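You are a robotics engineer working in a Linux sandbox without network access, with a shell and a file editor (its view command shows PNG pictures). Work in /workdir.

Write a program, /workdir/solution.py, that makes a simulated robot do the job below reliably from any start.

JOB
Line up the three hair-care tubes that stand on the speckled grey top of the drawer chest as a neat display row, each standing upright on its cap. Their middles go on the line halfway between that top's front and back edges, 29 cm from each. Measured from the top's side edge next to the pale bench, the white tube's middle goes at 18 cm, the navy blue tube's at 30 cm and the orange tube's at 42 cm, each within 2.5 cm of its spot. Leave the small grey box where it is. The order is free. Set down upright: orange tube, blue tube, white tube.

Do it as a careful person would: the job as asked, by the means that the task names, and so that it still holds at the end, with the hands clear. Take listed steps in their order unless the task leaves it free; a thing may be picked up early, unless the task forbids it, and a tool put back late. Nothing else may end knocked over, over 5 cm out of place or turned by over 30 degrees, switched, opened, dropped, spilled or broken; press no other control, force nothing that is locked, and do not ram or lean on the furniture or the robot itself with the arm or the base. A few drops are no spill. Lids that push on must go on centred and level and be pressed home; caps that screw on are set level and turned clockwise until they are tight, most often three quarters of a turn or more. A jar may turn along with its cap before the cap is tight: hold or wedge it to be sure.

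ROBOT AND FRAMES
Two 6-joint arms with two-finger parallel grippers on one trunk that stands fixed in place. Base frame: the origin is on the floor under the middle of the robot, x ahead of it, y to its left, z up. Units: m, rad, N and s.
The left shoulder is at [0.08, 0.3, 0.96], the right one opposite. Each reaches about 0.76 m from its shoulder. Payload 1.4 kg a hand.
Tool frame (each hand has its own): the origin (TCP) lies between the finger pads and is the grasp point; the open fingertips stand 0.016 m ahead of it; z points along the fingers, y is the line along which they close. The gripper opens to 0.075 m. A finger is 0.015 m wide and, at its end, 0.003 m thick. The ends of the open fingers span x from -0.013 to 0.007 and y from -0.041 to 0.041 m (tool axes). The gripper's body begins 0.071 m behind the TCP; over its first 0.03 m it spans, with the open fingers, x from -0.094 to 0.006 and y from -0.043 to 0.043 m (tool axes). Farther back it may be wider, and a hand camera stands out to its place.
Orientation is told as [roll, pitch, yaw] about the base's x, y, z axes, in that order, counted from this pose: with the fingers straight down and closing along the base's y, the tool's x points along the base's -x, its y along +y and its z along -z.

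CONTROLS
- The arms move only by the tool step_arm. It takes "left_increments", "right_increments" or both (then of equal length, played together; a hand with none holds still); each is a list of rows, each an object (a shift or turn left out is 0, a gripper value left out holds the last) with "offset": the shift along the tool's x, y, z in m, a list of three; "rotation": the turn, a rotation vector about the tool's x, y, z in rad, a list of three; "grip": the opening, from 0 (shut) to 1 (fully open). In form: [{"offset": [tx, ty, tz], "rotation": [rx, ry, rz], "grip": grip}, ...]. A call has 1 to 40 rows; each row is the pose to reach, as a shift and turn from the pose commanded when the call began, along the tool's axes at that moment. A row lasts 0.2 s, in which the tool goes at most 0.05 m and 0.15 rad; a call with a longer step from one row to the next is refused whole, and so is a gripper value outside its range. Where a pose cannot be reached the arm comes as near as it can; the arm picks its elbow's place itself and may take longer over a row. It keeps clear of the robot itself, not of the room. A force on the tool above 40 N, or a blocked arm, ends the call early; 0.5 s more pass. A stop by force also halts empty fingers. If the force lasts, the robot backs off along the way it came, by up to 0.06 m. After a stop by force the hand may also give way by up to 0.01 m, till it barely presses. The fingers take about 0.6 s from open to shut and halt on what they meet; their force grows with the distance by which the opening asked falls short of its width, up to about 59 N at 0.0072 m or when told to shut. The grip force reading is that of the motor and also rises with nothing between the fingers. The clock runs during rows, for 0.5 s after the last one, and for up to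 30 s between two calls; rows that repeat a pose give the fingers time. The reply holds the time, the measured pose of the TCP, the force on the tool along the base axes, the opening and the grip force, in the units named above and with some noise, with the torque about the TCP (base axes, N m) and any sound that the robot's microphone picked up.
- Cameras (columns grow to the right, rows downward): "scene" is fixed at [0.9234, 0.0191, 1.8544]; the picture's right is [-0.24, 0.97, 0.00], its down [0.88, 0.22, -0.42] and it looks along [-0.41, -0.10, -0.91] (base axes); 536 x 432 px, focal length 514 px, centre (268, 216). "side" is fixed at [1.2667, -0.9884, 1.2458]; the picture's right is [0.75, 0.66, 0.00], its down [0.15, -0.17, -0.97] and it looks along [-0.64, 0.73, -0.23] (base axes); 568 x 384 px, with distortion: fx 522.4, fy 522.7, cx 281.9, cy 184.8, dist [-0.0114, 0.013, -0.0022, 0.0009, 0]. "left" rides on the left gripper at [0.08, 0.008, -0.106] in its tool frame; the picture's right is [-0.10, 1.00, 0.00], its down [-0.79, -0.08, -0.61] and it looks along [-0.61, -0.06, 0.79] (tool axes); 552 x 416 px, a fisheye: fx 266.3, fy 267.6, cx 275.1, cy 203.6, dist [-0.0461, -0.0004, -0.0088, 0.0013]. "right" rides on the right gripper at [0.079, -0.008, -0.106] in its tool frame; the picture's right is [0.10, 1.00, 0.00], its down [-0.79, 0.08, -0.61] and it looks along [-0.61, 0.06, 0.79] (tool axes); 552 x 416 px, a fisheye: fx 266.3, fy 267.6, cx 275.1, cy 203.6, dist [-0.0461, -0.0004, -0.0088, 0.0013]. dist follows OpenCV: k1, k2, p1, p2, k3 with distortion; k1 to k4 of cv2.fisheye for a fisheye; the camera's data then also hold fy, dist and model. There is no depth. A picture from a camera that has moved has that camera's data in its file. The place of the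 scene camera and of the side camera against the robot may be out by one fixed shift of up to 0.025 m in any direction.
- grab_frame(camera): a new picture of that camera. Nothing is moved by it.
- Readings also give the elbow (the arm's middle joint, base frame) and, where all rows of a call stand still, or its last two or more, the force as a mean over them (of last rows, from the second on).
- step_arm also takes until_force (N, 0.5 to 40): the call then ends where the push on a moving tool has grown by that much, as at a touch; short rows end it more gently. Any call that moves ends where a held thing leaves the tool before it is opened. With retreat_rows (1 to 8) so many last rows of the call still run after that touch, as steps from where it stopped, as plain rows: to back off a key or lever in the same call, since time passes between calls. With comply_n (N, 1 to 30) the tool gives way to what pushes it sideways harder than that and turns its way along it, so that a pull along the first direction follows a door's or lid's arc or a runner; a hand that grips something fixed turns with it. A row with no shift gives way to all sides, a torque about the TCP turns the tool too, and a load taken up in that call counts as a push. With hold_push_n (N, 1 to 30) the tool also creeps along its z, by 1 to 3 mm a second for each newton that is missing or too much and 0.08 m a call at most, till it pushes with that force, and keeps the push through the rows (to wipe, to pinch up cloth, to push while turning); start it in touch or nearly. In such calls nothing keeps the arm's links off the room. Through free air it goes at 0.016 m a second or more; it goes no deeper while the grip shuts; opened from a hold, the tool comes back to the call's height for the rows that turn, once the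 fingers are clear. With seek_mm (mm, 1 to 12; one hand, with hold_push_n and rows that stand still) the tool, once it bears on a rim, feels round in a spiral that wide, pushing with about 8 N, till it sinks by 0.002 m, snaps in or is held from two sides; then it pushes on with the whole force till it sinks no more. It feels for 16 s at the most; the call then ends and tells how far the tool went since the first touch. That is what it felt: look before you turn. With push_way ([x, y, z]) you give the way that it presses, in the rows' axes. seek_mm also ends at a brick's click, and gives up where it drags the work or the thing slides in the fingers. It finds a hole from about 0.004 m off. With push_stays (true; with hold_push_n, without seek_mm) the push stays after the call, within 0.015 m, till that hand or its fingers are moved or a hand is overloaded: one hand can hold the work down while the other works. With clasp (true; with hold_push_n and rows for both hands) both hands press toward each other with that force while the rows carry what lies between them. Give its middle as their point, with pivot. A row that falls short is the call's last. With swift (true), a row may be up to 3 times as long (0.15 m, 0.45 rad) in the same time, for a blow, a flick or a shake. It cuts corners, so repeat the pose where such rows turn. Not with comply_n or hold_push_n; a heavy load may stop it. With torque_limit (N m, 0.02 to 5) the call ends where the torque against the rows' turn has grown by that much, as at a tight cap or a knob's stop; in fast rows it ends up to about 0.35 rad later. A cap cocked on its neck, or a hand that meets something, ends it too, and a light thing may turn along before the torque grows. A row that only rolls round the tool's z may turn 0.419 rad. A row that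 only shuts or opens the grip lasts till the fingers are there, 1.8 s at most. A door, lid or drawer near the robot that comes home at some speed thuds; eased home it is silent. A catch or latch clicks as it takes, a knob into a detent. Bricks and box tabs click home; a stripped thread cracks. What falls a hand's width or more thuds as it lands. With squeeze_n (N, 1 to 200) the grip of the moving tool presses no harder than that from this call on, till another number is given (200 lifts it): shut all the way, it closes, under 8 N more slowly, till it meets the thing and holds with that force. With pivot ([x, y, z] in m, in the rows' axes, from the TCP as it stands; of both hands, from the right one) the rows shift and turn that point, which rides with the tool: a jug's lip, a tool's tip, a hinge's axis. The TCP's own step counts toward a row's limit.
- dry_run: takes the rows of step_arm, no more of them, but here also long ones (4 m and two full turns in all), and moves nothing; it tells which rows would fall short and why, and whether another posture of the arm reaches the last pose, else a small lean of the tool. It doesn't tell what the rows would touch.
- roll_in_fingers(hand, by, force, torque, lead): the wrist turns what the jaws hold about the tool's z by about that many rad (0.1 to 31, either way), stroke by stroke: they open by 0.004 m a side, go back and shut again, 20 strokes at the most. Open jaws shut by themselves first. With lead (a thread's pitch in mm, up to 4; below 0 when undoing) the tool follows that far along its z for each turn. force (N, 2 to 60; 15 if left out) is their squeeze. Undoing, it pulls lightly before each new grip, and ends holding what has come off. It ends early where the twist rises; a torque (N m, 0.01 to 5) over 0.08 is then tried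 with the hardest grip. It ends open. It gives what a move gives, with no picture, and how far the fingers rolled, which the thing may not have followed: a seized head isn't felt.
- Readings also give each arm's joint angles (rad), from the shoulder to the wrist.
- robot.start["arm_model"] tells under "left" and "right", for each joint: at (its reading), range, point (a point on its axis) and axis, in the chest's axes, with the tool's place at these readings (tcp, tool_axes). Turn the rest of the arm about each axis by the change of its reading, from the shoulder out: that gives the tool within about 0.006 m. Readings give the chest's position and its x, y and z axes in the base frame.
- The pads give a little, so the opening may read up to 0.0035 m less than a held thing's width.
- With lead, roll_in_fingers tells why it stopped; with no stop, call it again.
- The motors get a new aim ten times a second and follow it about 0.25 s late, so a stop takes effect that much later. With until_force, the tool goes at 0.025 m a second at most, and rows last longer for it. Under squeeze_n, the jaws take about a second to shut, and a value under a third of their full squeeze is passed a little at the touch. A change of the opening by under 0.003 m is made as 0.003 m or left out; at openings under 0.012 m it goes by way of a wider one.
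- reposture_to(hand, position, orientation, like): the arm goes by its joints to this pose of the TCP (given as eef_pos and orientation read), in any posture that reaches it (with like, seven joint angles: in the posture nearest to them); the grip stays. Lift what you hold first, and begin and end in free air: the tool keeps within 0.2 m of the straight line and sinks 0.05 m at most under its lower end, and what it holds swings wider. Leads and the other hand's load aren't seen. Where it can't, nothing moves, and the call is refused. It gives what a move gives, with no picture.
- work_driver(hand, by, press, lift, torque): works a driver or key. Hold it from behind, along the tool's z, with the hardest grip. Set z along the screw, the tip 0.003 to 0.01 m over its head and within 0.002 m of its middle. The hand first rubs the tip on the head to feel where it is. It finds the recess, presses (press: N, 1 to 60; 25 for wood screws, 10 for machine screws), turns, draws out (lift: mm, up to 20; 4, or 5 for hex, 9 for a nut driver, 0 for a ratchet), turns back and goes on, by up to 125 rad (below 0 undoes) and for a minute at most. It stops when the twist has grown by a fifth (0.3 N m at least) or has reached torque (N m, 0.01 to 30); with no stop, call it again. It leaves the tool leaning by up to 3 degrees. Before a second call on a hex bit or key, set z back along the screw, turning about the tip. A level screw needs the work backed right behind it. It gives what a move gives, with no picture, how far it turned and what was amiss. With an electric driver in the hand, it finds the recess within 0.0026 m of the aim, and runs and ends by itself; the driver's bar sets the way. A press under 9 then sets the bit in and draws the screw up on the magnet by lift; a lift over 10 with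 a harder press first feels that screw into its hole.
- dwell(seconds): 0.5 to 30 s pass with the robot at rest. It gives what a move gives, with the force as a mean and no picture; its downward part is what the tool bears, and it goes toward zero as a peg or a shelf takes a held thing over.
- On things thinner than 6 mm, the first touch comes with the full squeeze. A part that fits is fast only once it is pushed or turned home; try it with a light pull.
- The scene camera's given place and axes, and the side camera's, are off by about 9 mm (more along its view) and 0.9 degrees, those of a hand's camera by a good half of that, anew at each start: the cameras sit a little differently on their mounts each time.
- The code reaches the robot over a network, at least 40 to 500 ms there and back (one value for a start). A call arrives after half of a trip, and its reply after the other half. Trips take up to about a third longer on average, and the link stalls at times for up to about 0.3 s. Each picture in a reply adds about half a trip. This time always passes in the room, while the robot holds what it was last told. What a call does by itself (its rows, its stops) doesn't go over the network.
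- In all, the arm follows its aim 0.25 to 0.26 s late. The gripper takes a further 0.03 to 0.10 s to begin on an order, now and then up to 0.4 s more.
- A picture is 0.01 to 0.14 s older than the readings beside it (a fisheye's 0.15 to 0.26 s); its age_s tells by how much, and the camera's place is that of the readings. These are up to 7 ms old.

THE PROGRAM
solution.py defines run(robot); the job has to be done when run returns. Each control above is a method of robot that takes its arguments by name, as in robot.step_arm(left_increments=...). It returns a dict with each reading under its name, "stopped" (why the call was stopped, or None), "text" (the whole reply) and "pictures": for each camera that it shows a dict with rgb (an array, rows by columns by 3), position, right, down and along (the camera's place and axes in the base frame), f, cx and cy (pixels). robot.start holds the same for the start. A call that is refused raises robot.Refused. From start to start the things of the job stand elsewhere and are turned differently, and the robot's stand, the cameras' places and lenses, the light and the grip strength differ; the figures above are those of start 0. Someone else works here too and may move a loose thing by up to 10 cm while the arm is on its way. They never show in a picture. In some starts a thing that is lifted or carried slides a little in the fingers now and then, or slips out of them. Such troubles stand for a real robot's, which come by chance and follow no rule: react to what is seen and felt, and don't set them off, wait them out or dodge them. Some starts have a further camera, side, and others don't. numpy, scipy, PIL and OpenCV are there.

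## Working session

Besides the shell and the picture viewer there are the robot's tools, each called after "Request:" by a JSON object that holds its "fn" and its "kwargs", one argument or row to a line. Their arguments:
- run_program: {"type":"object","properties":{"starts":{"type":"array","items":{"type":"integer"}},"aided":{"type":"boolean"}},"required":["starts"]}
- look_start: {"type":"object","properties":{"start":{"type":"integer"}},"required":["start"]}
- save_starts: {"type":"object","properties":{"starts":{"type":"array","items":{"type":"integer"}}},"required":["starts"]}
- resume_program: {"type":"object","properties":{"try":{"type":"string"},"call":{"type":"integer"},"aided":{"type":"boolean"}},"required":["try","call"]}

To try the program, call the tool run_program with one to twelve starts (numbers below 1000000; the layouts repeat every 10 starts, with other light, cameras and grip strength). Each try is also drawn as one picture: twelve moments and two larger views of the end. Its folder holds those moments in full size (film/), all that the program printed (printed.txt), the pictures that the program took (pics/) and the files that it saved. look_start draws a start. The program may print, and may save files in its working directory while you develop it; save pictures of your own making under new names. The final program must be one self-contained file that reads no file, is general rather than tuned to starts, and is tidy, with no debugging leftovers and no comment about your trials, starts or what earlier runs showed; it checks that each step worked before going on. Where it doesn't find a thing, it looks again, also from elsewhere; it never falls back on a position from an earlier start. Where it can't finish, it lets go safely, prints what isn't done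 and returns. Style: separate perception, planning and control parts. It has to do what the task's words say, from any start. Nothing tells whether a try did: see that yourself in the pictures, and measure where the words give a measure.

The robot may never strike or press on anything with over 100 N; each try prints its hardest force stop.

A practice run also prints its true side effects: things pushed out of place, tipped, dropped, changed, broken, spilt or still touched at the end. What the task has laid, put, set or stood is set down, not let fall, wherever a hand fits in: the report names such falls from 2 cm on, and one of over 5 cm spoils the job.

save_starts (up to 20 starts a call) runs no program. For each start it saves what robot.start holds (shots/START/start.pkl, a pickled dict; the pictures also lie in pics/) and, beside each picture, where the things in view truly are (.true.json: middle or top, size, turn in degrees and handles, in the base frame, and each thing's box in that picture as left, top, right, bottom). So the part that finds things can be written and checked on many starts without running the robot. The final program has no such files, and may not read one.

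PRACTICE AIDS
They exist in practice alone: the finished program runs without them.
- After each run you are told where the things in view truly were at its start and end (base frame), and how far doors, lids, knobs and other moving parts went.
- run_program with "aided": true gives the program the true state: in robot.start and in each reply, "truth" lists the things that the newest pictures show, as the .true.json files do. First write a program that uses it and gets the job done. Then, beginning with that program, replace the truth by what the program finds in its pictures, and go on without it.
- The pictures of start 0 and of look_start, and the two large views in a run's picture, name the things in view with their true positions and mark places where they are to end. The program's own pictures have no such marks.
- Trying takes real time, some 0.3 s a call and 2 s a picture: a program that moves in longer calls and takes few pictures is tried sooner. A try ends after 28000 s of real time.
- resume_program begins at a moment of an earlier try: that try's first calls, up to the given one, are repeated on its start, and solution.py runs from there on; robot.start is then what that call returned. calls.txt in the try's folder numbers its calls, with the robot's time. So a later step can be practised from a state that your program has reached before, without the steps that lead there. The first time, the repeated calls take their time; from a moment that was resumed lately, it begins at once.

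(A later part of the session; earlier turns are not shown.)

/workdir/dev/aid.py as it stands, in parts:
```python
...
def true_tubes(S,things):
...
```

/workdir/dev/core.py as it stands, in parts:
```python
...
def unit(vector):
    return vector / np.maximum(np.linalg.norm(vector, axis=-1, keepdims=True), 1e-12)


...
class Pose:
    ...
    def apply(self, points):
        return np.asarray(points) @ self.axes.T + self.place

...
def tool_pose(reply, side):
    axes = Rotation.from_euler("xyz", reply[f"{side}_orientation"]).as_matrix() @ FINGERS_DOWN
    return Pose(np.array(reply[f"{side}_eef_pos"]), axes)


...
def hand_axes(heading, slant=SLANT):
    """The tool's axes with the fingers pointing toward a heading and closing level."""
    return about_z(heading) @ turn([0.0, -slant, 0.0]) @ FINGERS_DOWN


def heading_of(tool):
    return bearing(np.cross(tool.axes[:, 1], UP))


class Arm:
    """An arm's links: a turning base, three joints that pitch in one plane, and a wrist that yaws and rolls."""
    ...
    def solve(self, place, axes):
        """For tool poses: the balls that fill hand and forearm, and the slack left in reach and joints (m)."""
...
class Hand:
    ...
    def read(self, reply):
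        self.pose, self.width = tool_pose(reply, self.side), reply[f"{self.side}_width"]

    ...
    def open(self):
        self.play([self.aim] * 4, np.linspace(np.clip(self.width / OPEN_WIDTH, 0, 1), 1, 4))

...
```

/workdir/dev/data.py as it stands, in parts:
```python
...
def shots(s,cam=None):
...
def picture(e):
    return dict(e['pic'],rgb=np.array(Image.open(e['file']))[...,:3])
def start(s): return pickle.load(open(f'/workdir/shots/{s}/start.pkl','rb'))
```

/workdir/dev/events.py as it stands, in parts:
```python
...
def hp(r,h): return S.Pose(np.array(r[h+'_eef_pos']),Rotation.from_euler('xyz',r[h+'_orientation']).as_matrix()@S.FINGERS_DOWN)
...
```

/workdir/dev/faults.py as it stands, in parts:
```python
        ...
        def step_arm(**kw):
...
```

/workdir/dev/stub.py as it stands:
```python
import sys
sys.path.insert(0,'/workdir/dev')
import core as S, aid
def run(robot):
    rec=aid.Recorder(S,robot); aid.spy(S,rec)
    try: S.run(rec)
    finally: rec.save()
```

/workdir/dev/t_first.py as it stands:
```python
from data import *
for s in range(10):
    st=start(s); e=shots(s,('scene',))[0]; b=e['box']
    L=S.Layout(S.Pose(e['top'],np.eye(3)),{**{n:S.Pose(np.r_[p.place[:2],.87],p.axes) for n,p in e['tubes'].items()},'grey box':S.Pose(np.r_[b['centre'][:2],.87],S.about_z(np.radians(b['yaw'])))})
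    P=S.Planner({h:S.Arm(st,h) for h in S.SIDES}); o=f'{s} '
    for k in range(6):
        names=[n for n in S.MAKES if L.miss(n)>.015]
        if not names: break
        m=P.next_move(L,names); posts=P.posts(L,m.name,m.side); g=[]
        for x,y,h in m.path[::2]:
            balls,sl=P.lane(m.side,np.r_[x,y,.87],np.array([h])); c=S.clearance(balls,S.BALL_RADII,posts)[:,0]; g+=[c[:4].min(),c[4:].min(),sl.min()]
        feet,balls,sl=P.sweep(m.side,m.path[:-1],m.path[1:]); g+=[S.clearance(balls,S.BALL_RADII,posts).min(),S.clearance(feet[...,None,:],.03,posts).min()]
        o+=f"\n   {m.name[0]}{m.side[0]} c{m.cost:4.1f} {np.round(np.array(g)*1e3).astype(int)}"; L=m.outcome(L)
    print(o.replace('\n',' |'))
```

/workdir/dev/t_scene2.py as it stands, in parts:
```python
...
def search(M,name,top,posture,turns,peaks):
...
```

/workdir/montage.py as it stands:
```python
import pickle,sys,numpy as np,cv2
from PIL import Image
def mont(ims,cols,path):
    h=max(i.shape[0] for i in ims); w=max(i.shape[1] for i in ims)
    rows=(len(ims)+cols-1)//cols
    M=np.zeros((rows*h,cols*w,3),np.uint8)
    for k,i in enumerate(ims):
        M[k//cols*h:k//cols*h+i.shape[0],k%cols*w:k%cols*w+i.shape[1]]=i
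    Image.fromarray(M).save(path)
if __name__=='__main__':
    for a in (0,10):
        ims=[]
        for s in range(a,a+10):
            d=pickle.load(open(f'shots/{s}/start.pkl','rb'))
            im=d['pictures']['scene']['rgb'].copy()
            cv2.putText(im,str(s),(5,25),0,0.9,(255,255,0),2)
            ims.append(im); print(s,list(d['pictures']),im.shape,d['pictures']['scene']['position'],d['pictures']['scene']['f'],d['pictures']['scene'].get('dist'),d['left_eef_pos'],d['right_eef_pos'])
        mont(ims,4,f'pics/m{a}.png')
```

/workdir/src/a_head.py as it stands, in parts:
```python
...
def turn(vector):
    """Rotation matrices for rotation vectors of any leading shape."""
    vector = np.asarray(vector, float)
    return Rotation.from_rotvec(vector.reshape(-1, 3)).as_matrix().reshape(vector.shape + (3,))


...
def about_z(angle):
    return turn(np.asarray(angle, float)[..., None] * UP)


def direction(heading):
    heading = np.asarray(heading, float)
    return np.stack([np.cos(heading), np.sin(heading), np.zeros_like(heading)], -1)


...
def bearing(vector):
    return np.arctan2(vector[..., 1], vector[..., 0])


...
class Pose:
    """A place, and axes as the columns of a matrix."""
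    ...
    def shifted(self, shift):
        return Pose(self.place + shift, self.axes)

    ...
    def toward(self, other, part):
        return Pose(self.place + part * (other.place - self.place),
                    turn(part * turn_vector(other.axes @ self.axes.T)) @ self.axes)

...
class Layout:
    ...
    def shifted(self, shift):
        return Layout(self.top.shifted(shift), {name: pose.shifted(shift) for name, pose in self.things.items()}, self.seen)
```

```bash
cd /workdir; grep -n -B26 -A14 "held thing left the tool; the commanded pose is now the measured one\.$" runs/018_start33/trace.txt | cut -c1-230 | head -60; python - <<'EOF'
import sys; sys.path.insert(0,'/workdir/dev')
from data import *
E=shots('/workdir/runs/018_start33')
print([(e['n'],e['cam']) for e in E][-12:])
EOF
```

```text
169-108  157.6 grab<survey<check_unmoved    scene
170-   saw o[7, -117] n[3, 1] w[-180, -141] g[99, 51] top[620, -31]
171-109  157.6 grab<close_up<sight          left
172-   fit q0.93 foot[439, -188, 34] d[-1, -16, 34] lean[3.1, 1.5]
173-   fit q0.94 foot[440, -188, 34] d[-1, -16, 34] lean[3.0, 1.6]
174-   in hand [121, -6, 8] lead[0, 0, 8, 0, 0, 0]
175-110  161.8 step_arm<take<make           l [ 0.417 -0.156  1.001] [ -8 -69 -41] w74.9 f0
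176-111  161.8 grab<close_up<sight          left
177-   fit q0.93 foot[436, -187, 30] d[-8, -1, -4] lean[2.6, 2.0]
178-   in hand [37, 0, -12] lead[-1, 0, 5, 0, 3, 0]
179-112  163.7 step_arm<take<make           l [ 0.414 -0.154  0.992] [ -8 -69 -41] w74.9 f0
180-113  164.9 step_arm<take<make           l [ 0.44  -0.185  0.995] [ -8 -70 -41] w74.9 f0
181-114  164.9 grab<close_up<sight          left
182-   fit q0.92 foot[435, -186, 29] d[-5, -2, -1] lean[1.4, 2.3]
183-   in hand [-4, 0, -7] lead[-1, 0, 3, 0, 3, 0]
184-115  166.8 step_arm<take<make           l [ 0.438 -0.184  0.989] [ -7 -70 -41] w74.9 f0
185-116  169.6 step_arm<shut<take           l [ 0.439 -0.184  0.988] [ -7 -70 -41] w38.7 f21 | w [437, -166, 1, 3]
186-117  169.6 grab<close_up<sight          left
187-   fit q0.92 foot[428, -182, 30] d[-10, 0, 2] lean[5.1, 3.5]
188-   in hand [-7, 3, 1] lead[-1, 0, 3, 0, 3, 0]
189-118  171.8 step_arm<hover<carry         l [ 0.44  -0.185  0.998] [ -6 -70 -42] w38.7 f21 | w [438, -168, 10, 3]
190-119  172.6 step_arm<settle<carry        l [ 0.441 -0.184  0.999] [ -6 -70 -42] w38.5 f21 | w [437, -166, 10, 3]
191-120  173.5 step_arm<settle<carry        l [ 0.439 -0.185  1.   ] [ -6 -70 -42] w38.5 f21 | w [436, -167, 11, 3]
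192-121  173.5 grab<survey<check_unmoved    scene
193-   saw o[7, -117] n[3, 1] w[-180, -141]? g[99, 51] top[624, -45]
194-122  176.7 step_arm<hover<carry         l [ 0.466 -0.14   1.024] [ -8 -73 -40] w2.1 f0 STOP stopped in row 4 (left hand): the held thing left the tool; the commanded pose is now the measured one | o [625, -144, 0, 0] | w [519,
195:## Setback: the left hand was stopped: stopped in row 4 (left hand): the held thing left the tool; the commanded pose is now the measured one.
196-123  179.0 step_arm<open<let_go         l [ 0.466 -0.14   1.024] [ -8 -73 -40] w74.9 f0
197-124  181.2 step_arm<clear<step          l [ 0.391 -0.061  1.044] [ -8 -73 -40] w74.9 f0
198-125  182.7 step_arm<travel<clear        l [ 0.391 -0.056  1.184] [ -1 -71 -47] w74.9 f0
199-126  182.7 grab<survey<look             scene
200-   saw o[7, -117] n[3, 1] w[-103, -54]L g[99, 50] top[624, -45]
201-127  187.6 step_arm<travel<rest         l [0.331 0.302 1.183] [ -1 -70   1] w74.9 f0
202-128  187.6 grab<survey<look             scene
203-   saw o[7, -117] n[3, 1] w[-102, -54]L g[99, 50] top[624, -45]
204-## Done: the orange tube stands 8 mm from its spot.
205-## Done: the navy tube stands 3 mm from its spot.
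206-## Not done: the white tube is not standing.
[(95, 'scene'), (97, 'left'), (104, 'scene'), (106, 'scene'), (108, 'scene'), (109, 'left'), (111, 'left'), (114, 'left'), (117, 'left'), (121, 'scene'), (126, 'scene'), (128, 'scene')]
```

```bash
cd /workdir; python - <<'EOF'
import sys; sys.path.insert(0,'/workdir/dev')
from data import *
d='/workdir/runs/018_start33'
L=pickle.load(open(d+'/log.pkl','rb'))
for e in L:
    if 115<=e['n']<=126:
        t=aid.true_tubes(S,e['truth']).get('white tube'); r=e['reading']
        print(e['n'],r['clock'],t and (t.place.round(3),t.axes[:,2].round(2),t.axes[:,0].round(2)),r['left_width'],r['left_wrist_force'])
print(open(d+'/calls.txt').read().split('\n')[121:125])
E={e['n']:e for e in shots(d)}
mont([picture(E[n])['rgb'] for n in (114,117,121,126)],2,'pics/a.png')
EOF
ls runs/018_start33/film; cat runs/018_start33/printed.txt
```

```text
115 166.8 (array([ 0.441, -0.17 ,  0.87 ]), array([0., 0., 1.]), array([-0.63,  0.78,  0.  ])) 0.0749 [2.0, -2.5, 0.7]
116 169.6 (array([ 0.437, -0.166,  0.871]), array([0.05, 0.01, 1.  ]), array([-0.26,  0.97,  0.  ])) 0.0387 [0.9, -0.5, -0.7]
117 169.6 (array([ 0.437, -0.166,  0.871]), array([0.05, 0.01, 1.  ]), array([-0.26,  0.97,  0.  ])) 0.0387 [0.9, -0.5, -0.7]
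118 171.8 (array([ 0.438, -0.168,  0.88 ]), array([0.05, 0.01, 1.  ]), array([-0.26,  0.97,  0.  ])) 0.0387 [-1.6, 1.5, -4.4]
119 172.6 (array([ 0.437, -0.166,  0.88 ]), array([0.06, 0.  , 1.  ]), array([-0.26,  0.97,  0.02])) 0.0385 [3.2, -3.7, -3.6]
120 173.5 (array([ 0.436, -0.167,  0.881]), array([0.06, 0.01, 1.  ]), array([-0.26,  0.97,  0.  ])) 0.0385 [2.5, -3.2, -2.4]
121 173.5 (array([ 0.436, -0.167,  0.881]), array([0.06, 0.01, 1.  ]), array([-0.26,  0.97,  0.  ])) 0.0385 [2.5, -3.2, -2.4]
122 176.7 (array([ 0.519, -0.08 ,  0.9  ]), array([ 0.53, -0.84, -0.13]), array([ 0.82,  0.55, -0.18])) 0.0021 [-0.7, 0.9, -0.6]
123 179.0 (array([ 0.519, -0.08 ,  0.9  ]), array([ 0.53, -0.84, -0.13]), array([ 0.82,  0.55, -0.18])) 0.0749 [0.1, 0.6, 0.6]
124 181.2 (array([ 0.519, -0.08 ,  0.9  ]), array([ 0.53, -0.84, -0.13]), array([ 0.82,  0.55, -0.18])) 0.0749 [3.7, -5.0, 0.4]
125 182.7 (array([ 0.519, -0.08 ,  0.9  ]), array([ 0.53, -0.84, -0.13]), array([ 0.82,  0.55, -0.18])) 0.0749 [-3.7, 4.9, -5.6]
126 182.7 (array([ 0.519, -0.08 ,  0.9  ]), array([ 0.53, -0.84, -0.13]), array([ 0.82,  0.55, -0.18])) 0.0749 [-3.7, 4.9, -5.6]
['122 176.7 s step_arm', '123 179.0 s step_arm', '124 181.2 s step_arm', '125 182.7 s step_arm']
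00_0s.png
01_19s.png
02_33s.png
03_54s.png
04_71s.png
05_83s.png
06_93s.png
07_110s.png
08_127s.png
09_148s.png
10_167s.png
11_188s.png
('drop', 1)
Setback: the left hand was stopped: made up by the harness.
Setback: the left hand was stopped: stopped in row 4 (left hand): the held thing left the tool; the commanded pose is now the measured one.
Not done: the white tube is not standing.
```

View /workdir/pics/a.png

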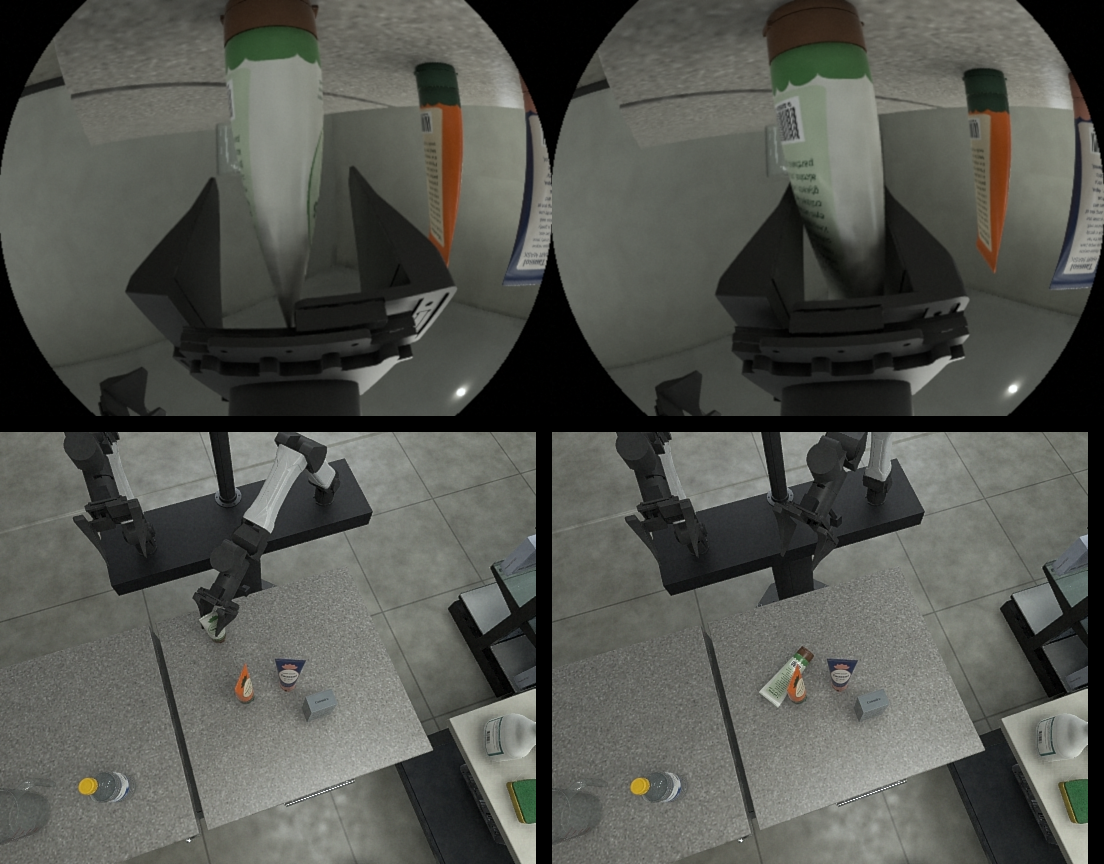

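```bash
cd /workdir; cat > dev/grips.py <<'EOF'
from data import *
import re
rows=[]
for d in sorted(sum((glob.glob(a) for a in sys.argv[1:]),[])):
    L=pickle.load(open(d+'/log.pkl','rb')); tr=open(d+'/trace.txt').read().split('\n'); T={}
    for e in L:
        old=dict(T); T.update(aid.true_tubes(S,e['truth']))
        if 'shut' in e['tags']:
            h=e['side']; P=hp(e['reading'],h); n=min(T,key=lambda n:np.linalg.norm(T[n].place-P.place))
            hd=S.heading_of(P); a=lambda t:(np.degrees(S.bearing(t.axes[:,0])-hd)+90)%180-90
            i=next(k for k,l in enumerate(tr) if l.startswith(f"{e['n']:3d} "))
            ih=next((eval(re.search(r'in hand (\[.*?\])',l).group(1)) for l in tr[i:i+5] if 'in hand' in l),[99]*3)
            F=S.about_z(hd)
            rows.append((d[5:],e['n'],n[0],round(a(old[n])),round(a(T[n])),round(e['reading'][h+'_width']*1e3),ih,((T[n].place-old[n].place)@F*1e3).round().astype(int)[:2].tolist(),np.degrees(T[n].axes[:,2]@F).round(1)[:2].tolist()))
A=np.array([[abs(r[3]),abs(r[4]),r[5],*r[6],*r[7],*r[8]] for r in rows])
print('crimp before, after, width, in hand(3), foot shift(2), lean(2)'); print(np.percentile(A,[0,5,25,50,75,95,100],axis=0).round(1))
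for r in rows:
    if abs(r[4])<45 or abs(r[8][0])>1.5: print(*r)
EOF
python dev/grips.py 'runs/01[2378]_*'
```

```text
crimp before, after, width, in hand(3), foot shift(2), lean(2)
[[  2.    2.   34.  -10.   -2.   -5.   -7.   -3.   -0.7  -2.3]
 [  2.2   9.2  35.   -6.   -1.   -3.   -4.6  -2.   -0.3  -1.2]
 [ 26.   32.   41.   -2.    0.   -1.    0.    0.    0.    0. ]
 [ 62.   62.   51.    0.    0.    0.    0.    0.    0.    0. ]
 [ 84.   84.   56.    1.    0.    2.    0.    1.    0.    0. ]
 [ 88.   88.   58.    2.    1.    3.8   0.8   2.    0.5   1.5]
 [ 90.   90.   58.    4.    3.    6.    1.    5.    1.8   3.7]]
012_start21 86 w -2 -2 34 [-2, 0, -2] [1, 2] [0.0, 0.0]
012_start22 61 w -26 -25 40 [0, 0, 3] [0, 1] [0.0, 0.0]
012_start24 81 w -10 -10 35 [1, 1, 1] [0, -1] [0.0, 0.0]
012_start25 84 w -10 -9 34 [-5, 0, -1] [0, 0] [0.0, 0.0]
012_start27 54 w -26 -25 39 [0, 1, 0] [0, 1] [0.0, 0.0]
012_start28 84 w -2 -2 35 [0, 0, 1] [0, 0] [0.0, 0.0]
012_start29 78 w -10 -23 39 [-8, 1, 6] [-3, 0] [0.2, 1.9]
013_start30 82 w -10 -10 35 [-7, 0, 0] [0, 0] [0.0, 0.0]
013_start32 54 w -18 -17 36 [-4, 1, 0] [-1, 1] [0.0, 0.0]
013_start33 85 w -3 -35 41 [-6, -1, 4] [-7, 1] [0.4, 1.5]
013_start34 78 w -10 -10 35 [1, -1, -1] [0, -1] [0.0, 0.0]
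013_start35 77 w -10 -9 34 [0, 1, -2] [0, -1] [0.0, 0.0]
013_start36 54 n 20 20 40 [1, 0, -2] [0, 5] [1.0, -2.3]
013_start36 90 w -2 -31 40 [-6, 2, 3] [-6, 0] [0.4, 1.5]
013_start37 56 w -26 -26 41 [1, 0, 3] [0, 0] [0.0, 0.0]
013_start38 79 w -2 -2 35 [-2, 0, 0] [0, 0] [0.0, 0.0]
013_start39 81 w -19 -19 38 [1, 0, 2] [0, 0] [0.0, 0.0]
017_start30 79 w -26 -25 40 [0, 0, 2] [0, 1] [0.0, 0.0]
018_start32 47 o -43 -42 44 [0, 0, 0] [0, -2] [0.0, 0.0]
018_start32 82 w -18 -16 37 [0, 0, 0] [0, 1] [0.0, 0.0]
018_start33 116 w -3 -27 39 [-7, 3, 1] [-6, 0] [1.3, 2.4]
018_start34 85 w -10 -27 39 [-10, 0, 2] [-5, -3] [1.3, 3.7]
018_start36 83 n 20 21 41 [2, 1, -3] [0, 2] [1.8, -1.5]
018_start36 120 w -2 -32 40 [-6, 2, 1] [-6, -2] [0.4, 1.5]
018_start36 159 o -43 -42 44 [0, 0, 1] [0, -2] [0.0, 0.0]
```

```bash
cd /workdir; cat > solution.py <<'EOF'
import sys,os
sys.path.insert(0,'/workdir/dev')
import core as S, aid, numpy as np
np.set_printoptions(precision=2,suppress=True)
def run(robot):
    r=robot.step_arm(left_increments=[{'offset':[0,0,0]}])
    for k in range(7):
        P=S.tool_pose(r,'left'); t=aid.true_tubes(S,r['truth']).get('white tube'); F=S.about_z(S.heading_of(P))
        print(r['clock'],r['left_width'],r['stopped'],t and (((t.apply([0,0,.09])-P.place)@F*1e3).round(),t.axes[:,2]@F,round(np.degrees(S.bearing(t.axes[:,0]@F)))))
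        if r['stopped']: break
        r=robot.step_arm(left_increments=[{'offset':(np.array([.007,.012,.001])@P.axes).tolist()}])
EOF
```

```text
(no output)
```

Request:
{"fn": "resume_program", "kwargs": {
  "try": "018_start33",
  "call": 121,
  "aided": true
}}

```text
start 33: the program ran to its end; ended at 179 s after 4 calls; force stops 0; side effects: white tube is still touched; picture: runs/019_start33/film.png
truly, at the start (base frame, m): orange conditioner tube middle [0.431, -0.03, 0.969], turned 110.0 degrees; supply chest worktop top [0.62, -0.03, 0.87], turned 90.0 degrees; navy hair mask tube middle [0.451, 0.1, 0.974], turned 60.0 degrees; white scalp cream tube middle [0.441, -0.17, 0.959], turned 130.0 degrees; scalp cream flip lid middle [0.441, -0.17, 0.873], turned to -0.0 degrees (shut 0.0, open 150.0); hair mask flip lid middle [0.451, 0.1, 0.873], turned to -0.0 degrees (shut 0.0, open 150.0); conditioner flip lid middle [0.431, -0.03, 0.873], turned to -0.0 degrees (shut 0.0, open 150.0)
truly, at the end (base frame, m): orange conditioner tube middle [0.624, -0.145, 0.969], turned 142.0 degrees; supply chest worktop top [0.62, -0.03, 0.87], turned 90.0 degrees; navy hair mask tube middle [0.625, -0.027, 0.974], turned 68.0 degrees; white scalp cream tube middle [0.446, -0.13, 0.961], turned 133.0 degrees; scalp cream flip lid middle [0.434, -0.126, 0.877], turned to -0.0 degrees (shut 0.0, open 150.0); conditioner flip lid middle [0.624, -0.145, 0.873], turned to -0.0 degrees (shut 0.0, open 150.0); hair mask flip lid middle [0.625, -0.027, 0.873], turned to -0.0 degrees (shut 0.0, open 150.0); grey hair balm box middle [0.721, 0.02, 0.934], turned 90.0 degrees; top supply chest drawer middle [0.686, -0.03, 0.744], slid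 to 0.0 (shut 0.0, open 0.445)
truly, parts that move: scalp cream flip lid turns from 0 (shut) to 150 (open) degrees: -0 at the start, -0 to -0 on the way, -0 at the end; hair mask flip lid turns from 0 (shut) to 150 (open) degrees: -0 at the start, -0 to -0 on the way, -0 at the end; conditioner flip lid turns from 0 (shut) to 150 (open) degrees: -0 at the start, -0 to -0 on the way, -0 at the end; top supply chest drawer slides from 0 (shut) to 445 (open) mm: 0 at the start, 0 to 0 on the way, 0 at the end; second supply chest drawer slides from 0 (shut) to 445 (open) mm: 0 at the start, 0 to 0 on the way, 0 at the end
174.6 0.0385 None (array([-13.,  14., -29.]), array([0.03, 0.05, 1.  ]), 153)
175.5 0.0385 None (array([-13.,  11., -28.]), array([0.02, 0.06, 1.  ]), 153)
176.3 0.0385 None (array([-13.,  12., -28.]), array([0.03, 0.07, 1.  ]), 153)
178.5 0.0195 stopped in row 1 (left hand): the held thing left the tool; the commanded pose is now the measured one (array([-27.,   8., -59.]), array([0.13, 0.07, 0.99]), -179)
```

```bash
cd /workdir; python - <<'EOF'
import sys; sys.path.insert(0,'/workdir/dev')
from data import *
st=start(3); A=S.Arm(st,'left'); print(A.base,A.shoulder,A.lengths,A.wrist,np.degrees(A.ranges).round())
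print(np.array(st['arm_model']['left']['range']).round(2).tolist())
R=np.arange(.25,.76,.025)
for z,label in (.895,'grip'),(.96,'pre'),(1.03,'hi'):
  print(label,z)
  for rel in 0,45,90,135,175:
    o=''
    for sl in -30,-20,-10,0,15,30,45:
        _,s=A.solve(A.base+np.c_[R,0*R,0*R+z],np.broadcast_to(S.hand_axes(np.radians(rel),np.radians(sl)),(len(R),3,3)))
        ok=R[s>.01]; o+=f" {sl}:"+(f"{ok.min():.2f}-{ok.max():.2f}" if len(ok) else '   --    ')
    print(f'{rel:4d}',o)
for d in 'runs/018_start33','runs/018_start35':
    L=pickle.load(open(d+'/log.pkl','rb')); t=aid.true_tubes(S,L[-1]['truth'])['white tube']; print(t.place,t.axes.T.round(2).tolist(),L[-1]['n'])
# weights
for d in glob.glob('runs/013_start3[01]'):
    L=pickle.load(open(d+'/log.pkl','rb'))
    print([round(e['reading'][e['side']+'_wrist_force'][2],1) for e in L if 'hover' in e['tags']])
EOF
```

```text
[0.06 0.3  0.  ] [0.02 0.96] [0.264 0.252 0.074] [-0.044  0.    -0.166] [[ -88.  118.]
 [ -12.  161.]
 [ -74.  102.]
 [ -88.   88.]
 [-118.  118.]]
[[-2.58, 3.02], [-1.54, 2.06], [0.0, 0.0], [0.03, 3.05], [-1.54, 1.54], [0.03, 3.11], [-2.06, 2.06]]
grip 0.895
   0  -30:0.25-0.25 -20:0.25-0.33 -10:0.25-0.38 0:0.25-0.45 15:0.25-0.50 30:0.25-0.58 45:0.25-0.63
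  45  -30:0.25-0.30 -20:0.25-0.35 -10:0.25-0.40 0:0.25-0.45 15:0.25-0.50 30:0.25-0.55 45:0.25-0.60
  90  -30:0.25-0.48 -20:0.25-0.48 -10:0.25-0.48 0:0.25-0.48 15:0.25-0.48 30:0.25-0.48 45:0.25-0.45
 135  -30:0.25-0.30 -20:0.25-0.25 -10:   --     0:   --     15:   --     30:   --     45:   --    
 175  -30:   --     -20:   --     -10:   --     0:   --     15:   --     30:   --     45:   --    
pre 0.96
   0  -30:   --     -20:   --     -10:0.25-0.30 0:0.25-0.40 15:0.25-0.48 30:0.25-0.55 45:0.25-0.60
  45  -30:   --     -20:0.25-0.28 -10:0.25-0.35 0:0.25-0.40 15:0.25-0.48 30:0.25-0.53 45:0.25-0.58
  90  -30:0.25-0.43 -20:0.25-0.43 -10:0.25-0.43 0:0.25-0.43 15:0.25-0.43 30:0.25-0.40 45:0.25-0.35
 135  -30:0.25-0.30 -20:0.25-0.25 -10:   --     0:   --     15:   --     30:   --     45:   --    
 175  -30:   --     -20:   --     -10:   --     0:   --     15:   --     30:   --     45:   --    
hi 1.03
   0  -30:   --     -20:   --     -10:   --     0:   --     15:0.25-0.43 30:0.25-0.50 45:0.25-0.58
  45  -30:   --     -20:   --     -10:   --     0:   --     15:0.25-0.40 30:0.25-0.48 45:0.25-0.53
  90  -30:   --     -20:   --     -10:   --     0:   --     15:   --     30:   --     45:   --    
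 135  -30:0.25-0.30 -20:0.25-0.25 -10:   --     0:   --     15:   --     30:   --     45:   --    
 175  -30:   --     -20:   --     -10:   --     0:   --     15:   --     30:   --     45:   --    
[ 0.519 -0.08   0.9  ] [[0.82, 0.55, -0.18], [0.22, -0.01, 0.97], [0.53, -0.84, -0.13]] 128
[ 0.321 -0.158  0.899] [[0.96, 0.2, 0.18], [-0.15, -0.16, 0.98], [0.22, -0.97, -0.13]] 103
[-4.5, -2.5, -3.8, -3.7, -1.2, -4.5, -3.1, -3.5, -2.3, -4.3, -2.2, -1.6, -3.0, -3.7, -2.5, -2.3, -3.2, -0.7]
[-5.6, -2.8, -4.0, -3.9, 0.1, -7.0, -1.4, -3.6, 0.0, -3.6, -1.7, -1.4, -1.7, -1.1, -2.1, -2.0, 0.8]
```

```bash
cd /workdir; cat > solution.py <<'EOF'
import sys,os
sys.path.insert(0,'/workdir/dev')
import core as S, aid, numpy as np
np.set_printoptions(precision=2,suppress=True)
STEP=.005
def run(robot):
    def show(r):
        P=S.tool_pose(r,'left'); t=aid.true_tubes(S,r['truth']).get('white tube'); F=S.about_z(S.heading_of(P))
        print(r['clock'],r['left_width'],r['stopped'],(P.place*1e3).round(),t and ((t.place*1e3).round(),((t.apply([0,0,.09])-P.place)@F*1e3).round(),t.axes[:,2]@F,round(np.degrees(S.bearing(t.axes[:,0]@F)))))
        return P
    P=show(robot.step_arm(left_increments=[{'offset':[0,0,0]}]))
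    d=S.unit(np.array([.007,.012,.001]))@P.axes
    show(robot.step_arm(left_increments=[{'offset':(d*STEP*(k+1)).tolist()} for k in range(min(40,int(.08/STEP)))]))
    show(robot.step_arm(left_increments=[{'grip':g} for g in (.4,.6,.8,1,1,1)]))
EOF
```

```text
(no output)
```

Request:
{"fn": "resume_program", "kwargs": {
  "try": "018_start33",
  "call": 121,
  "aided": true
}}

```text
start 33: the program ran to its end; ended at 181 s after 3 calls; force stops 0; side effects: none; picture: runs/020_start33/film.png
truly, at the start (base frame, m): orange conditioner tube middle [0.431, -0.03, 0.969], turned 110.0 degrees; supply chest worktop top [0.62, -0.03, 0.87], turned 90.0 degrees; navy hair mask tube middle [0.451, 0.1, 0.974], turned 60.0 degrees; white scalp cream tube middle [0.441, -0.17, 0.959], turned 130.0 degrees; scalp cream flip lid middle [0.441, -0.17, 0.873], turned to -0.0 degrees (shut 0.0, open 150.0); hair mask flip lid middle [0.451, 0.1, 0.873], turned to -0.0 degrees (shut 0.0, open 150.0); conditioner flip lid middle [0.431, -0.03, 0.873], turned to -0.0 degrees (shut 0.0, open 150.0)
truly, at the end (base frame, m): orange conditioner tube middle [0.624, -0.145, 0.969], turned 142.0 degrees; supply chest worktop top [0.62, -0.03, 0.87], turned 90.0 degrees; navy hair mask tube middle [0.625, -0.027, 0.974], turned 68.0 degrees; white scalp cream tube middle [0.47, -0.106, 0.959], turned 110.0 degrees; scalp cream flip lid middle [0.47, -0.106, 0.873], turned to -0.0 degrees (shut 0.0, open 150.0); conditioner flip lid middle [0.624, -0.145, 0.873], turned to -0.0 degrees (shut 0.0, open 150.0); hair mask flip lid middle [0.625, -0.027, 0.873], turned to -0.0 degrees (shut 0.0, open 150.0); grey hair balm box middle [0.721, 0.02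, 0.934], turned 90.0 degrees; top supply chest drawer middle [0.686, -0.03, 0.744], slid to 0.0 (shut 0.0, open 0.445); second supply chest drawer middle [0.686, -0.03, 0.609], slid to 0.0 (shut 0.0, open 0.445)
truly, parts that move: scalp cream flip lid turns from 0 (shut) to 150 (open) degrees: -0 at the start, -0 to -0 on the way, -0 at the end; hair mask flip lid turns from 0 (shut) to 150 (open) degrees: -0 at the start, -0 to -0 on the way, -0 at the end; conditioner flip lid turns from 0 (shut) to 150 (open) degrees: -0 at the start, -0 to -0 on the way, -0 at the end; top supply chest drawer slides from 0 (shut) to 445 (open) mm: 0 at the start, 0 to 0 on the way, 0 at the end; second supply chest drawer slides from 0 (shut) to 445 (open) mm: 0 at the start, 0 to 0 on the way, 0 at the end
174.6 0.0385 None [ 439. -185. 1000.] (array([ 436., -167.,  881.]), array([-13.,  14., -29.]), array([0.03, 0.05, 1.  ]), 153)
178.5 0.0385 None [ 477. -118. 1008.] (array([ 469., -104.,  891.]), array([-12.,  10., -27.]), array([0.04, 0.08, 1.  ]), 153)
180.9 0.0746 None [ 480. -121. 1020.] (array([ 470., -106.,  870.]), array([-17.,   3., -60.]), array([0., 0., 1.]), 158)
```

```bash
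cd /workdir; cat > solution.py <<'EOF'
import sys,os
sys.path.insert(0,'/workdir/dev')
import core as S, aid, numpy as np
np.set_printoptions(precision=2,suppress=True)
def run(robot):
    def show(r,tag=''):
        P=S.tool_pose(r,'left'); t=aid.true_tubes(S,r['truth']).get('white tube'); F=S.about_z(S.heading_of(P))
        print(tag,r['clock'],r['left_width'],r['left_grasp_force'],r['stopped'] and 'STOP',(P.place*1e3).round(),t and (round(t.place[2]*1e3-870),((t.apply([0,0,.09])-P.place)@F*1e3).round(),t.axes[:,2]@F,round(np.degrees(S.bearing(t.axes[:,0]@F)))))
        return r
    P=S.tool_pose(show(robot.step_arm(left_increments=[{'offset':[0,0,0]}])),'left')
    d=S.unit(np.array([.007,.012,.001]))@P.axes
    for step in .005,.008,.014:
        for way in 1,-1:
            if show(robot.step_arm(left_increments=[{'offset':(way*d*step*(k+1)).tolist()} for k in range(round(.08/step))]),step*way)['stopped']:
                return show(robot.step_arm(left_increments=[{'grip':g} for g in (.4,.6,.8,1,1,1)]))
EOF
```

```text
(no output)
```

Request:
{"fn": "resume_program", "kwargs": {
  "try": "018_start33",
  "call": 121,
  "aided": true
}}

```text
start 33: the program ran to its end; ended at 191 s after 7 calls; force stops 0; side effects: white tube is still touched; picture: runs/021_start33/film.png
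truly, at the start (base frame, m): orange conditioner tube middle [0.431, -0.03, 0.969], turned 110.0 degrees; supply chest worktop top [0.62, -0.03, 0.87], turned 90.0 degrees; navy hair mask tube middle [0.451, 0.1, 0.974], turned 60.0 degrees; white scalp cream tube middle [0.441, -0.17, 0.959], turned 130.0 degrees; scalp cream flip lid middle [0.441, -0.17, 0.873], turned to -0.0 degrees (shut 0.0, open 150.0); hair mask flip lid middle [0.451, 0.1, 0.873], turned to -0.0 degrees (shut 0.0, open 150.0); conditioner flip lid middle [0.431, -0.03, 0.873], turned to -0.0 degrees (shut 0.0, open 150.0)
truly, at the end (base frame, m): orange conditioner tube middle [0.624, -0.145, 0.969], turned 142.0 degrees; supply chest worktop top [0.62, -0.03, 0.87], turned 90.0 degrees; navy hair mask tube middle [0.625, -0.027, 0.974], turned 68.0 degrees; white scalp cream tube middle [0.439, -0.164, 0.989], turned 105.0 degrees; scalp cream flip lid middle [0.436, -0.167, 0.903], turned to 0.0 degrees (shut 0.0, open 150.0); conditioner flip lid middle [0.624, -0.145, 0.873], turned to -0.0 degrees (shut 0.0, open 150.0); hair mask flip lid middle [0.625, -0.027, 0.873], turned to -0.0 degrees (shut 0.0, open 150.0); grey hair balm box middle [0.721, 0.02, 0.934], turned 90.0 degrees; top supply chest drawer middle [0.686, -0.03, 0.744], slid to 0.0 (shut 0.0, open 0.445); water bottle middle [0.75, -0.5, 0.976], turned 90.0 degrees
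truly, parts that move: scalp cream flip lid turns from 0 (shut) to 150 (open) degrees: -0 at the start, -0 to -0 on the way, 0 at the end; hair mask flip lid turns from 0 (shut) to 150 (open) degrees: -0 at the start, -0 to -0 on the way, -0 at the end; conditioner flip lid turns from 0 (shut) to 150 (open) degrees: -0 at the start, -0 to -0 on the way, -0 at the end; top supply chest drawer slides from 0 (shut) to 445 (open) mm: 0 at the start, 0 to 0 on the way, 0 at the end; second supply chest drawer slides from 0 (shut) to 445 (open) mm: 0 at the start, 0 to 0 on the way, 0 at the end
 174.6 0.0385 21.3 None [ 439. -185. 1000.] (11, array([-13.,  14., -29.]), array([0.03, 0.05, 1.  ]), 153)
0.005 178.5 0.0385 20.5 None [ 478. -118. 1008.] (22, array([-12.,   9., -26.]), array([0.03, 0.07, 1.  ]), 153)
-0.005 182.3 0.0385 21.2 None [ 436. -184. 1018.] (30, array([-12.,  14., -28.]), array([-0.  ,  0.05,  1.  ]), 153)
0.008 185.0 0.0385 20.8 None [ 477. -118. 1008.] (21, array([-12.,  10., -27.]), array([0.04, 0.08, 1.  ]), 153)
-0.008 187.6 0.0385 20.8 None [ 437. -184. 1018.] (30, array([-12.,  13., -28.]), array([-0.  ,  0.03,  1.  ]), 153)
0.014 189.5 0.0385 21.0 None [ 479. -115. 1010.] (23, array([-13.,  10., -27.]), array([0.02, 0.08, 1.  ]), 153)
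-0.014 191.4 0.0385 20.9 None [ 437. -182. 1018.] (30, array([-12.,  14., -28.]), array([-0.  ,  0.05,  1.  ]), 153)
```

```bash
cd /workdir; cp dev/stub.py solution.py; cat > dev/t_raise.py <<'EOF'
from data import *
st=start(3); A=S.Arm(st,'left'); R=np.arange(.28,.56,.02)
def slack(P): return A.solve(P.place,P.axes)[1]
for fs in 70,76,80:
  print('final slant',fs,' r:',' '.join(f'{r:.2f}' for r in R))
  for rel in 0,30,45,60,70,80,90,100:
    o=''
    for r in R:
        h=np.radians(rel); ly=S.about_z(h)@S.turn([0,np.pi/2+.12,0]); along=.095
        foot=A.base+[r,0,.899]-along*S.direction(h)
        g=S.Pose(along*S.UP,S.hand_axes(0,np.radians(fs)))
        tl=[S.Pose(foot,ly).toward(S.Pose(foot*[1,1,0]+[0,0,.87],S.about_z(h)),t).shifted(.015*S.UP*(t>0))@g for t in np.linspace(0,1,7)]
        so=tl[0].shifted(-.06*tl[0].axes[:,2]); out=tl[-1].shifted(.015*S.UP-.08*S.direction(h))
        s=[min(map(slack,tl)),slack(so),slack(out)]
        o+=f' {min(s)*1e3:3.0f}'+'asx'[int(np.argmin(s))] if min(s)>0 else '   . '
    print(f'{rel:15d}',o)
EOF
python dev/t_raise.py
```

```text
final slant 70  r: 0.28 0.30 0.32 0.34 0.36 0.38 0.40 0.42 0.44 0.46 0.48 0.50 0.52 0.54 0.56
              0    .    .    .    .    .    .    .    .    .    .    .    .    .    .    . 
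             30    .    .    .    .    .    .    .    .    .    .    .    .    .    .    . 
             45    .    .    .    .    .    .    .    .    .    .    .    .    .    .    . 
             60    .    .    .    .    .    .    .    .    .    .    .    .    .    .    . 
             70    .    .    .    .    .    .    .    .    .    .    .    .    .    .    . 
             80    .    .    .    .    .    .    .    .    .    .    .    .    .    .    . 
             90    .    .    .    .    .    .    .    .    .    .    .    .    .    .    . 
            100    .    .    .    .    .    .    .    .    .    .    .    .    .    .    . 
final slant 76  r: 0.28 0.30 0.32 0.34 0.36 0.38 0.40 0.42 0.44 0.46 0.48 0.50 0.52 0.54 0.56
              0    .    .    .    .    .    .    .    .    .    .    .    .    .    .    . 
             30    .    .    .    .    .    .    .    .    .    .    .    .    .    .    . 
             45    .    .    .    .    .    .    .    .    .    .    .    .    .    .    . 
             60    .    .    .    .    .    .    .    .    .    .    .    .    .    .    . 
             70    .    .    .    .    .    .    .    .    .    .    .    .    .    .    . 
             80    .    .    .    .    .    .    .    .    .    .    .    .    .    .    . 
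             90    .    .    .    .    .    .    .    .    .    .    .    .    .    .    . 
            100    .    .    .    .    .    .    .    .    .    .    .    .    .    .    . 
final slant 80  r: 0.28 0.30 0.32 0.34 0.36 0.38 0.40 0.42 0.44 0.46 0.48 0.50 0.52 0.54 0.56
              0    .    .    .    .    .    .    .    .    .    .    .    .    .    .    . 
             30    .    .    .    .    .    .    .    .    .    .    .    .    .    .    . 
             45    .    .    .    .    .    .    .    .    .    .    .    .    .    .    . 
             60    .    .    .    .    .    .    .    .    .    .    .    .    .    .    . 
             70    .    .    .    .    .    .    .    .    .    .    .    .    .    .    . 
             80    .    .    .    .    .    .    .    .    .    .    .    .    .    .    . 
             90    .    .    .    .    .    .    .    .    .    .    .    .    .    .    . 
            100    .    .    .    .    .    .    .    .    .    .    .    .    .    .    . 
```

```bash
cd /workdir; cat > dev/t_raise.py <<'EOF'
from data import *
st=start(3); A=S.Arm(st,'left'); R=np.arange(.28,.56,.02)
def slack(P): return float(A.solve(P.place,P.axes)[1])
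fs=76
for rel in 0,45,60,75,90,105:
  for r in .32,.38,.44:
        h=np.radians(rel); ly=S.about_z(h)@S.turn([0,np.pi/2+.12,0]); along=.095
        foot=A.base+[r,0,.899]-along*S.direction(h)
        g=S.Pose(along*S.UP,S.hand_axes(0,np.radians(fs)))
        tl=[S.Pose(foot,ly).toward(S.Pose(foot*[1,1,0]+[0,0,.87],S.about_z(h)),t).shifted(.015*S.UP*(t>0))@g for t in np.linspace(0,1,7)]
        so=tl[0].shifted(-.06*tl[0].axes[:,2]); out=tl[-1].shifted(.015*S.UP-.08*S.direction(h))
        print(rel,r,np.round([slack(p)*1e3 for p in [so]+tl+[out]]))
EOF
python dev/t_raise.py
```

```text
0 0.32 [ -77.   23.   96.  149.  204.  240.  142.   52. -378.]
0 0.38 [-183.  -76.   45.  101.  162.  232.  176.   60.   18.]
0 0.44 [-170. -141.  -95.   50.  115.  190.  231.  103.   74.]
45 0.32 [ -20.   69.  111.  146.  177.  208.  179.   52. -203.]
45 0.38 [-134.    3.   63.   97.  134.  172.  195.   78.  -81.]
45 0.44 [-155. -123.  -26.   46.   87.  130.  173.   99.   75.]
60 0.32 [  16.  102.  122.  143.  159.  145.   73. -146. -244.]
60 0.38 [ -50.   49.   74.   95.  115.  131.  128.  -43. -195.]
60 0.44 [-143.  -77.    9.   43.   67.   88.  103.   53. -179.]
75 0.32 [  57.  136.  134.  131.  108.   52.  -53. -228. -294.]
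75 0.38 [  13.   83.   86.   92.   94.   52.  -45. -214. -343.]
75 0.44 [-128.   28.   33.   40.   45.   24.  -63. -263. -401.]
90 0.32 [  99.  163.  146.  112.   55.  -33. -154. -289. -456.]
90 0.38 [  72.  111.  100.   86.   31.  -59. -197. -419. -440.]
90 0.44 [  15.   57.   47.   33.  -29. -161. -273. -398. -424.]
105 0.32 [ 142.  191.  141.   79.    1. -108. -247. -449. -457.]
105 0.38 [ 115.  141.  114.   66.  -30. -171. -343. -435. -446.]
105 0.44 [  65.   88.   62.   10. -146. -235. -322. -423. -435.]
```

```bash
cd /workdir; cp -r src dev/src_before_rescue; python dev/t_first.py > /tmp/first_before.txt; python - <<'EOF'
import sys; sys.path.insert(0,'/workdir/dev')
from data import *
st=start(3); A=S.Arm(st,'left')
def slack(r,z,rel,sl): return float(A.solve(A.base+[r,0,z],S.hand_axes(np.radians(rel),np.radians(sl)))[1])*1e3
for z in 1.08,1.11,1.14,1.175:
    print(z,[[round(slack(r,z,0,sl)) for sl in (30,40,50,60)] for r in (.24,.27,.33)])
for r in .22,.27,.32,.38,.45,.5,.55:
    print(r,[round(slack(r,1.175,rel,70)) for rel in (0,20,30,40,50,60,70)],[round(slack(r,.99,rel,70)) for rel in (0,20,30,40,50,60,70)])
EOF
```

```text
1.08 [[108, 169, 201, 236], [121, 160, 194, 231], [98, 134, 172, 212]]
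1.11 [[68, 132, 172, 206], [79, 131, 165, 201], [73, 107, 144, 184]]
1.14 [[26, 94, 142, 176], [35, 103, 136, 172], [37, 81, 117, 156]]
1.175 [[-30, 45, 108, 141], [-26, 58, 102, 137], [-39, 49, 84, 123]]
0.22 [177, 167, 144, 29, -120, -244, -324] [95, 112, 139, 126, 110, 15, -92]
0.27 [175, 166, 154, 133, 32, -132, -269] [103, 120, 144, 162, 121, 110, -8]
0.32 [166, 157, 145, 125, 96, -42, -227] [131, 149, 174, 189, 138, 112, 55]
0.38 [146, 137, 124, 105, 78, 22, -254] [184, 204, 229, 213, 157, 120, 103]
0.45 [113, 103, 90, 71, 44, 7, -170] [248, 236, 220, 197, 166, 124, 71]
0.5 [84, 73, 60, 42, 15, -21, -121] [206, 194, 178, 156, 127, 87, 34]
0.55 [51, 40, 27, 8, -18, -53, -100] [162, 150, 135, 113, 85, 46, -5]
```

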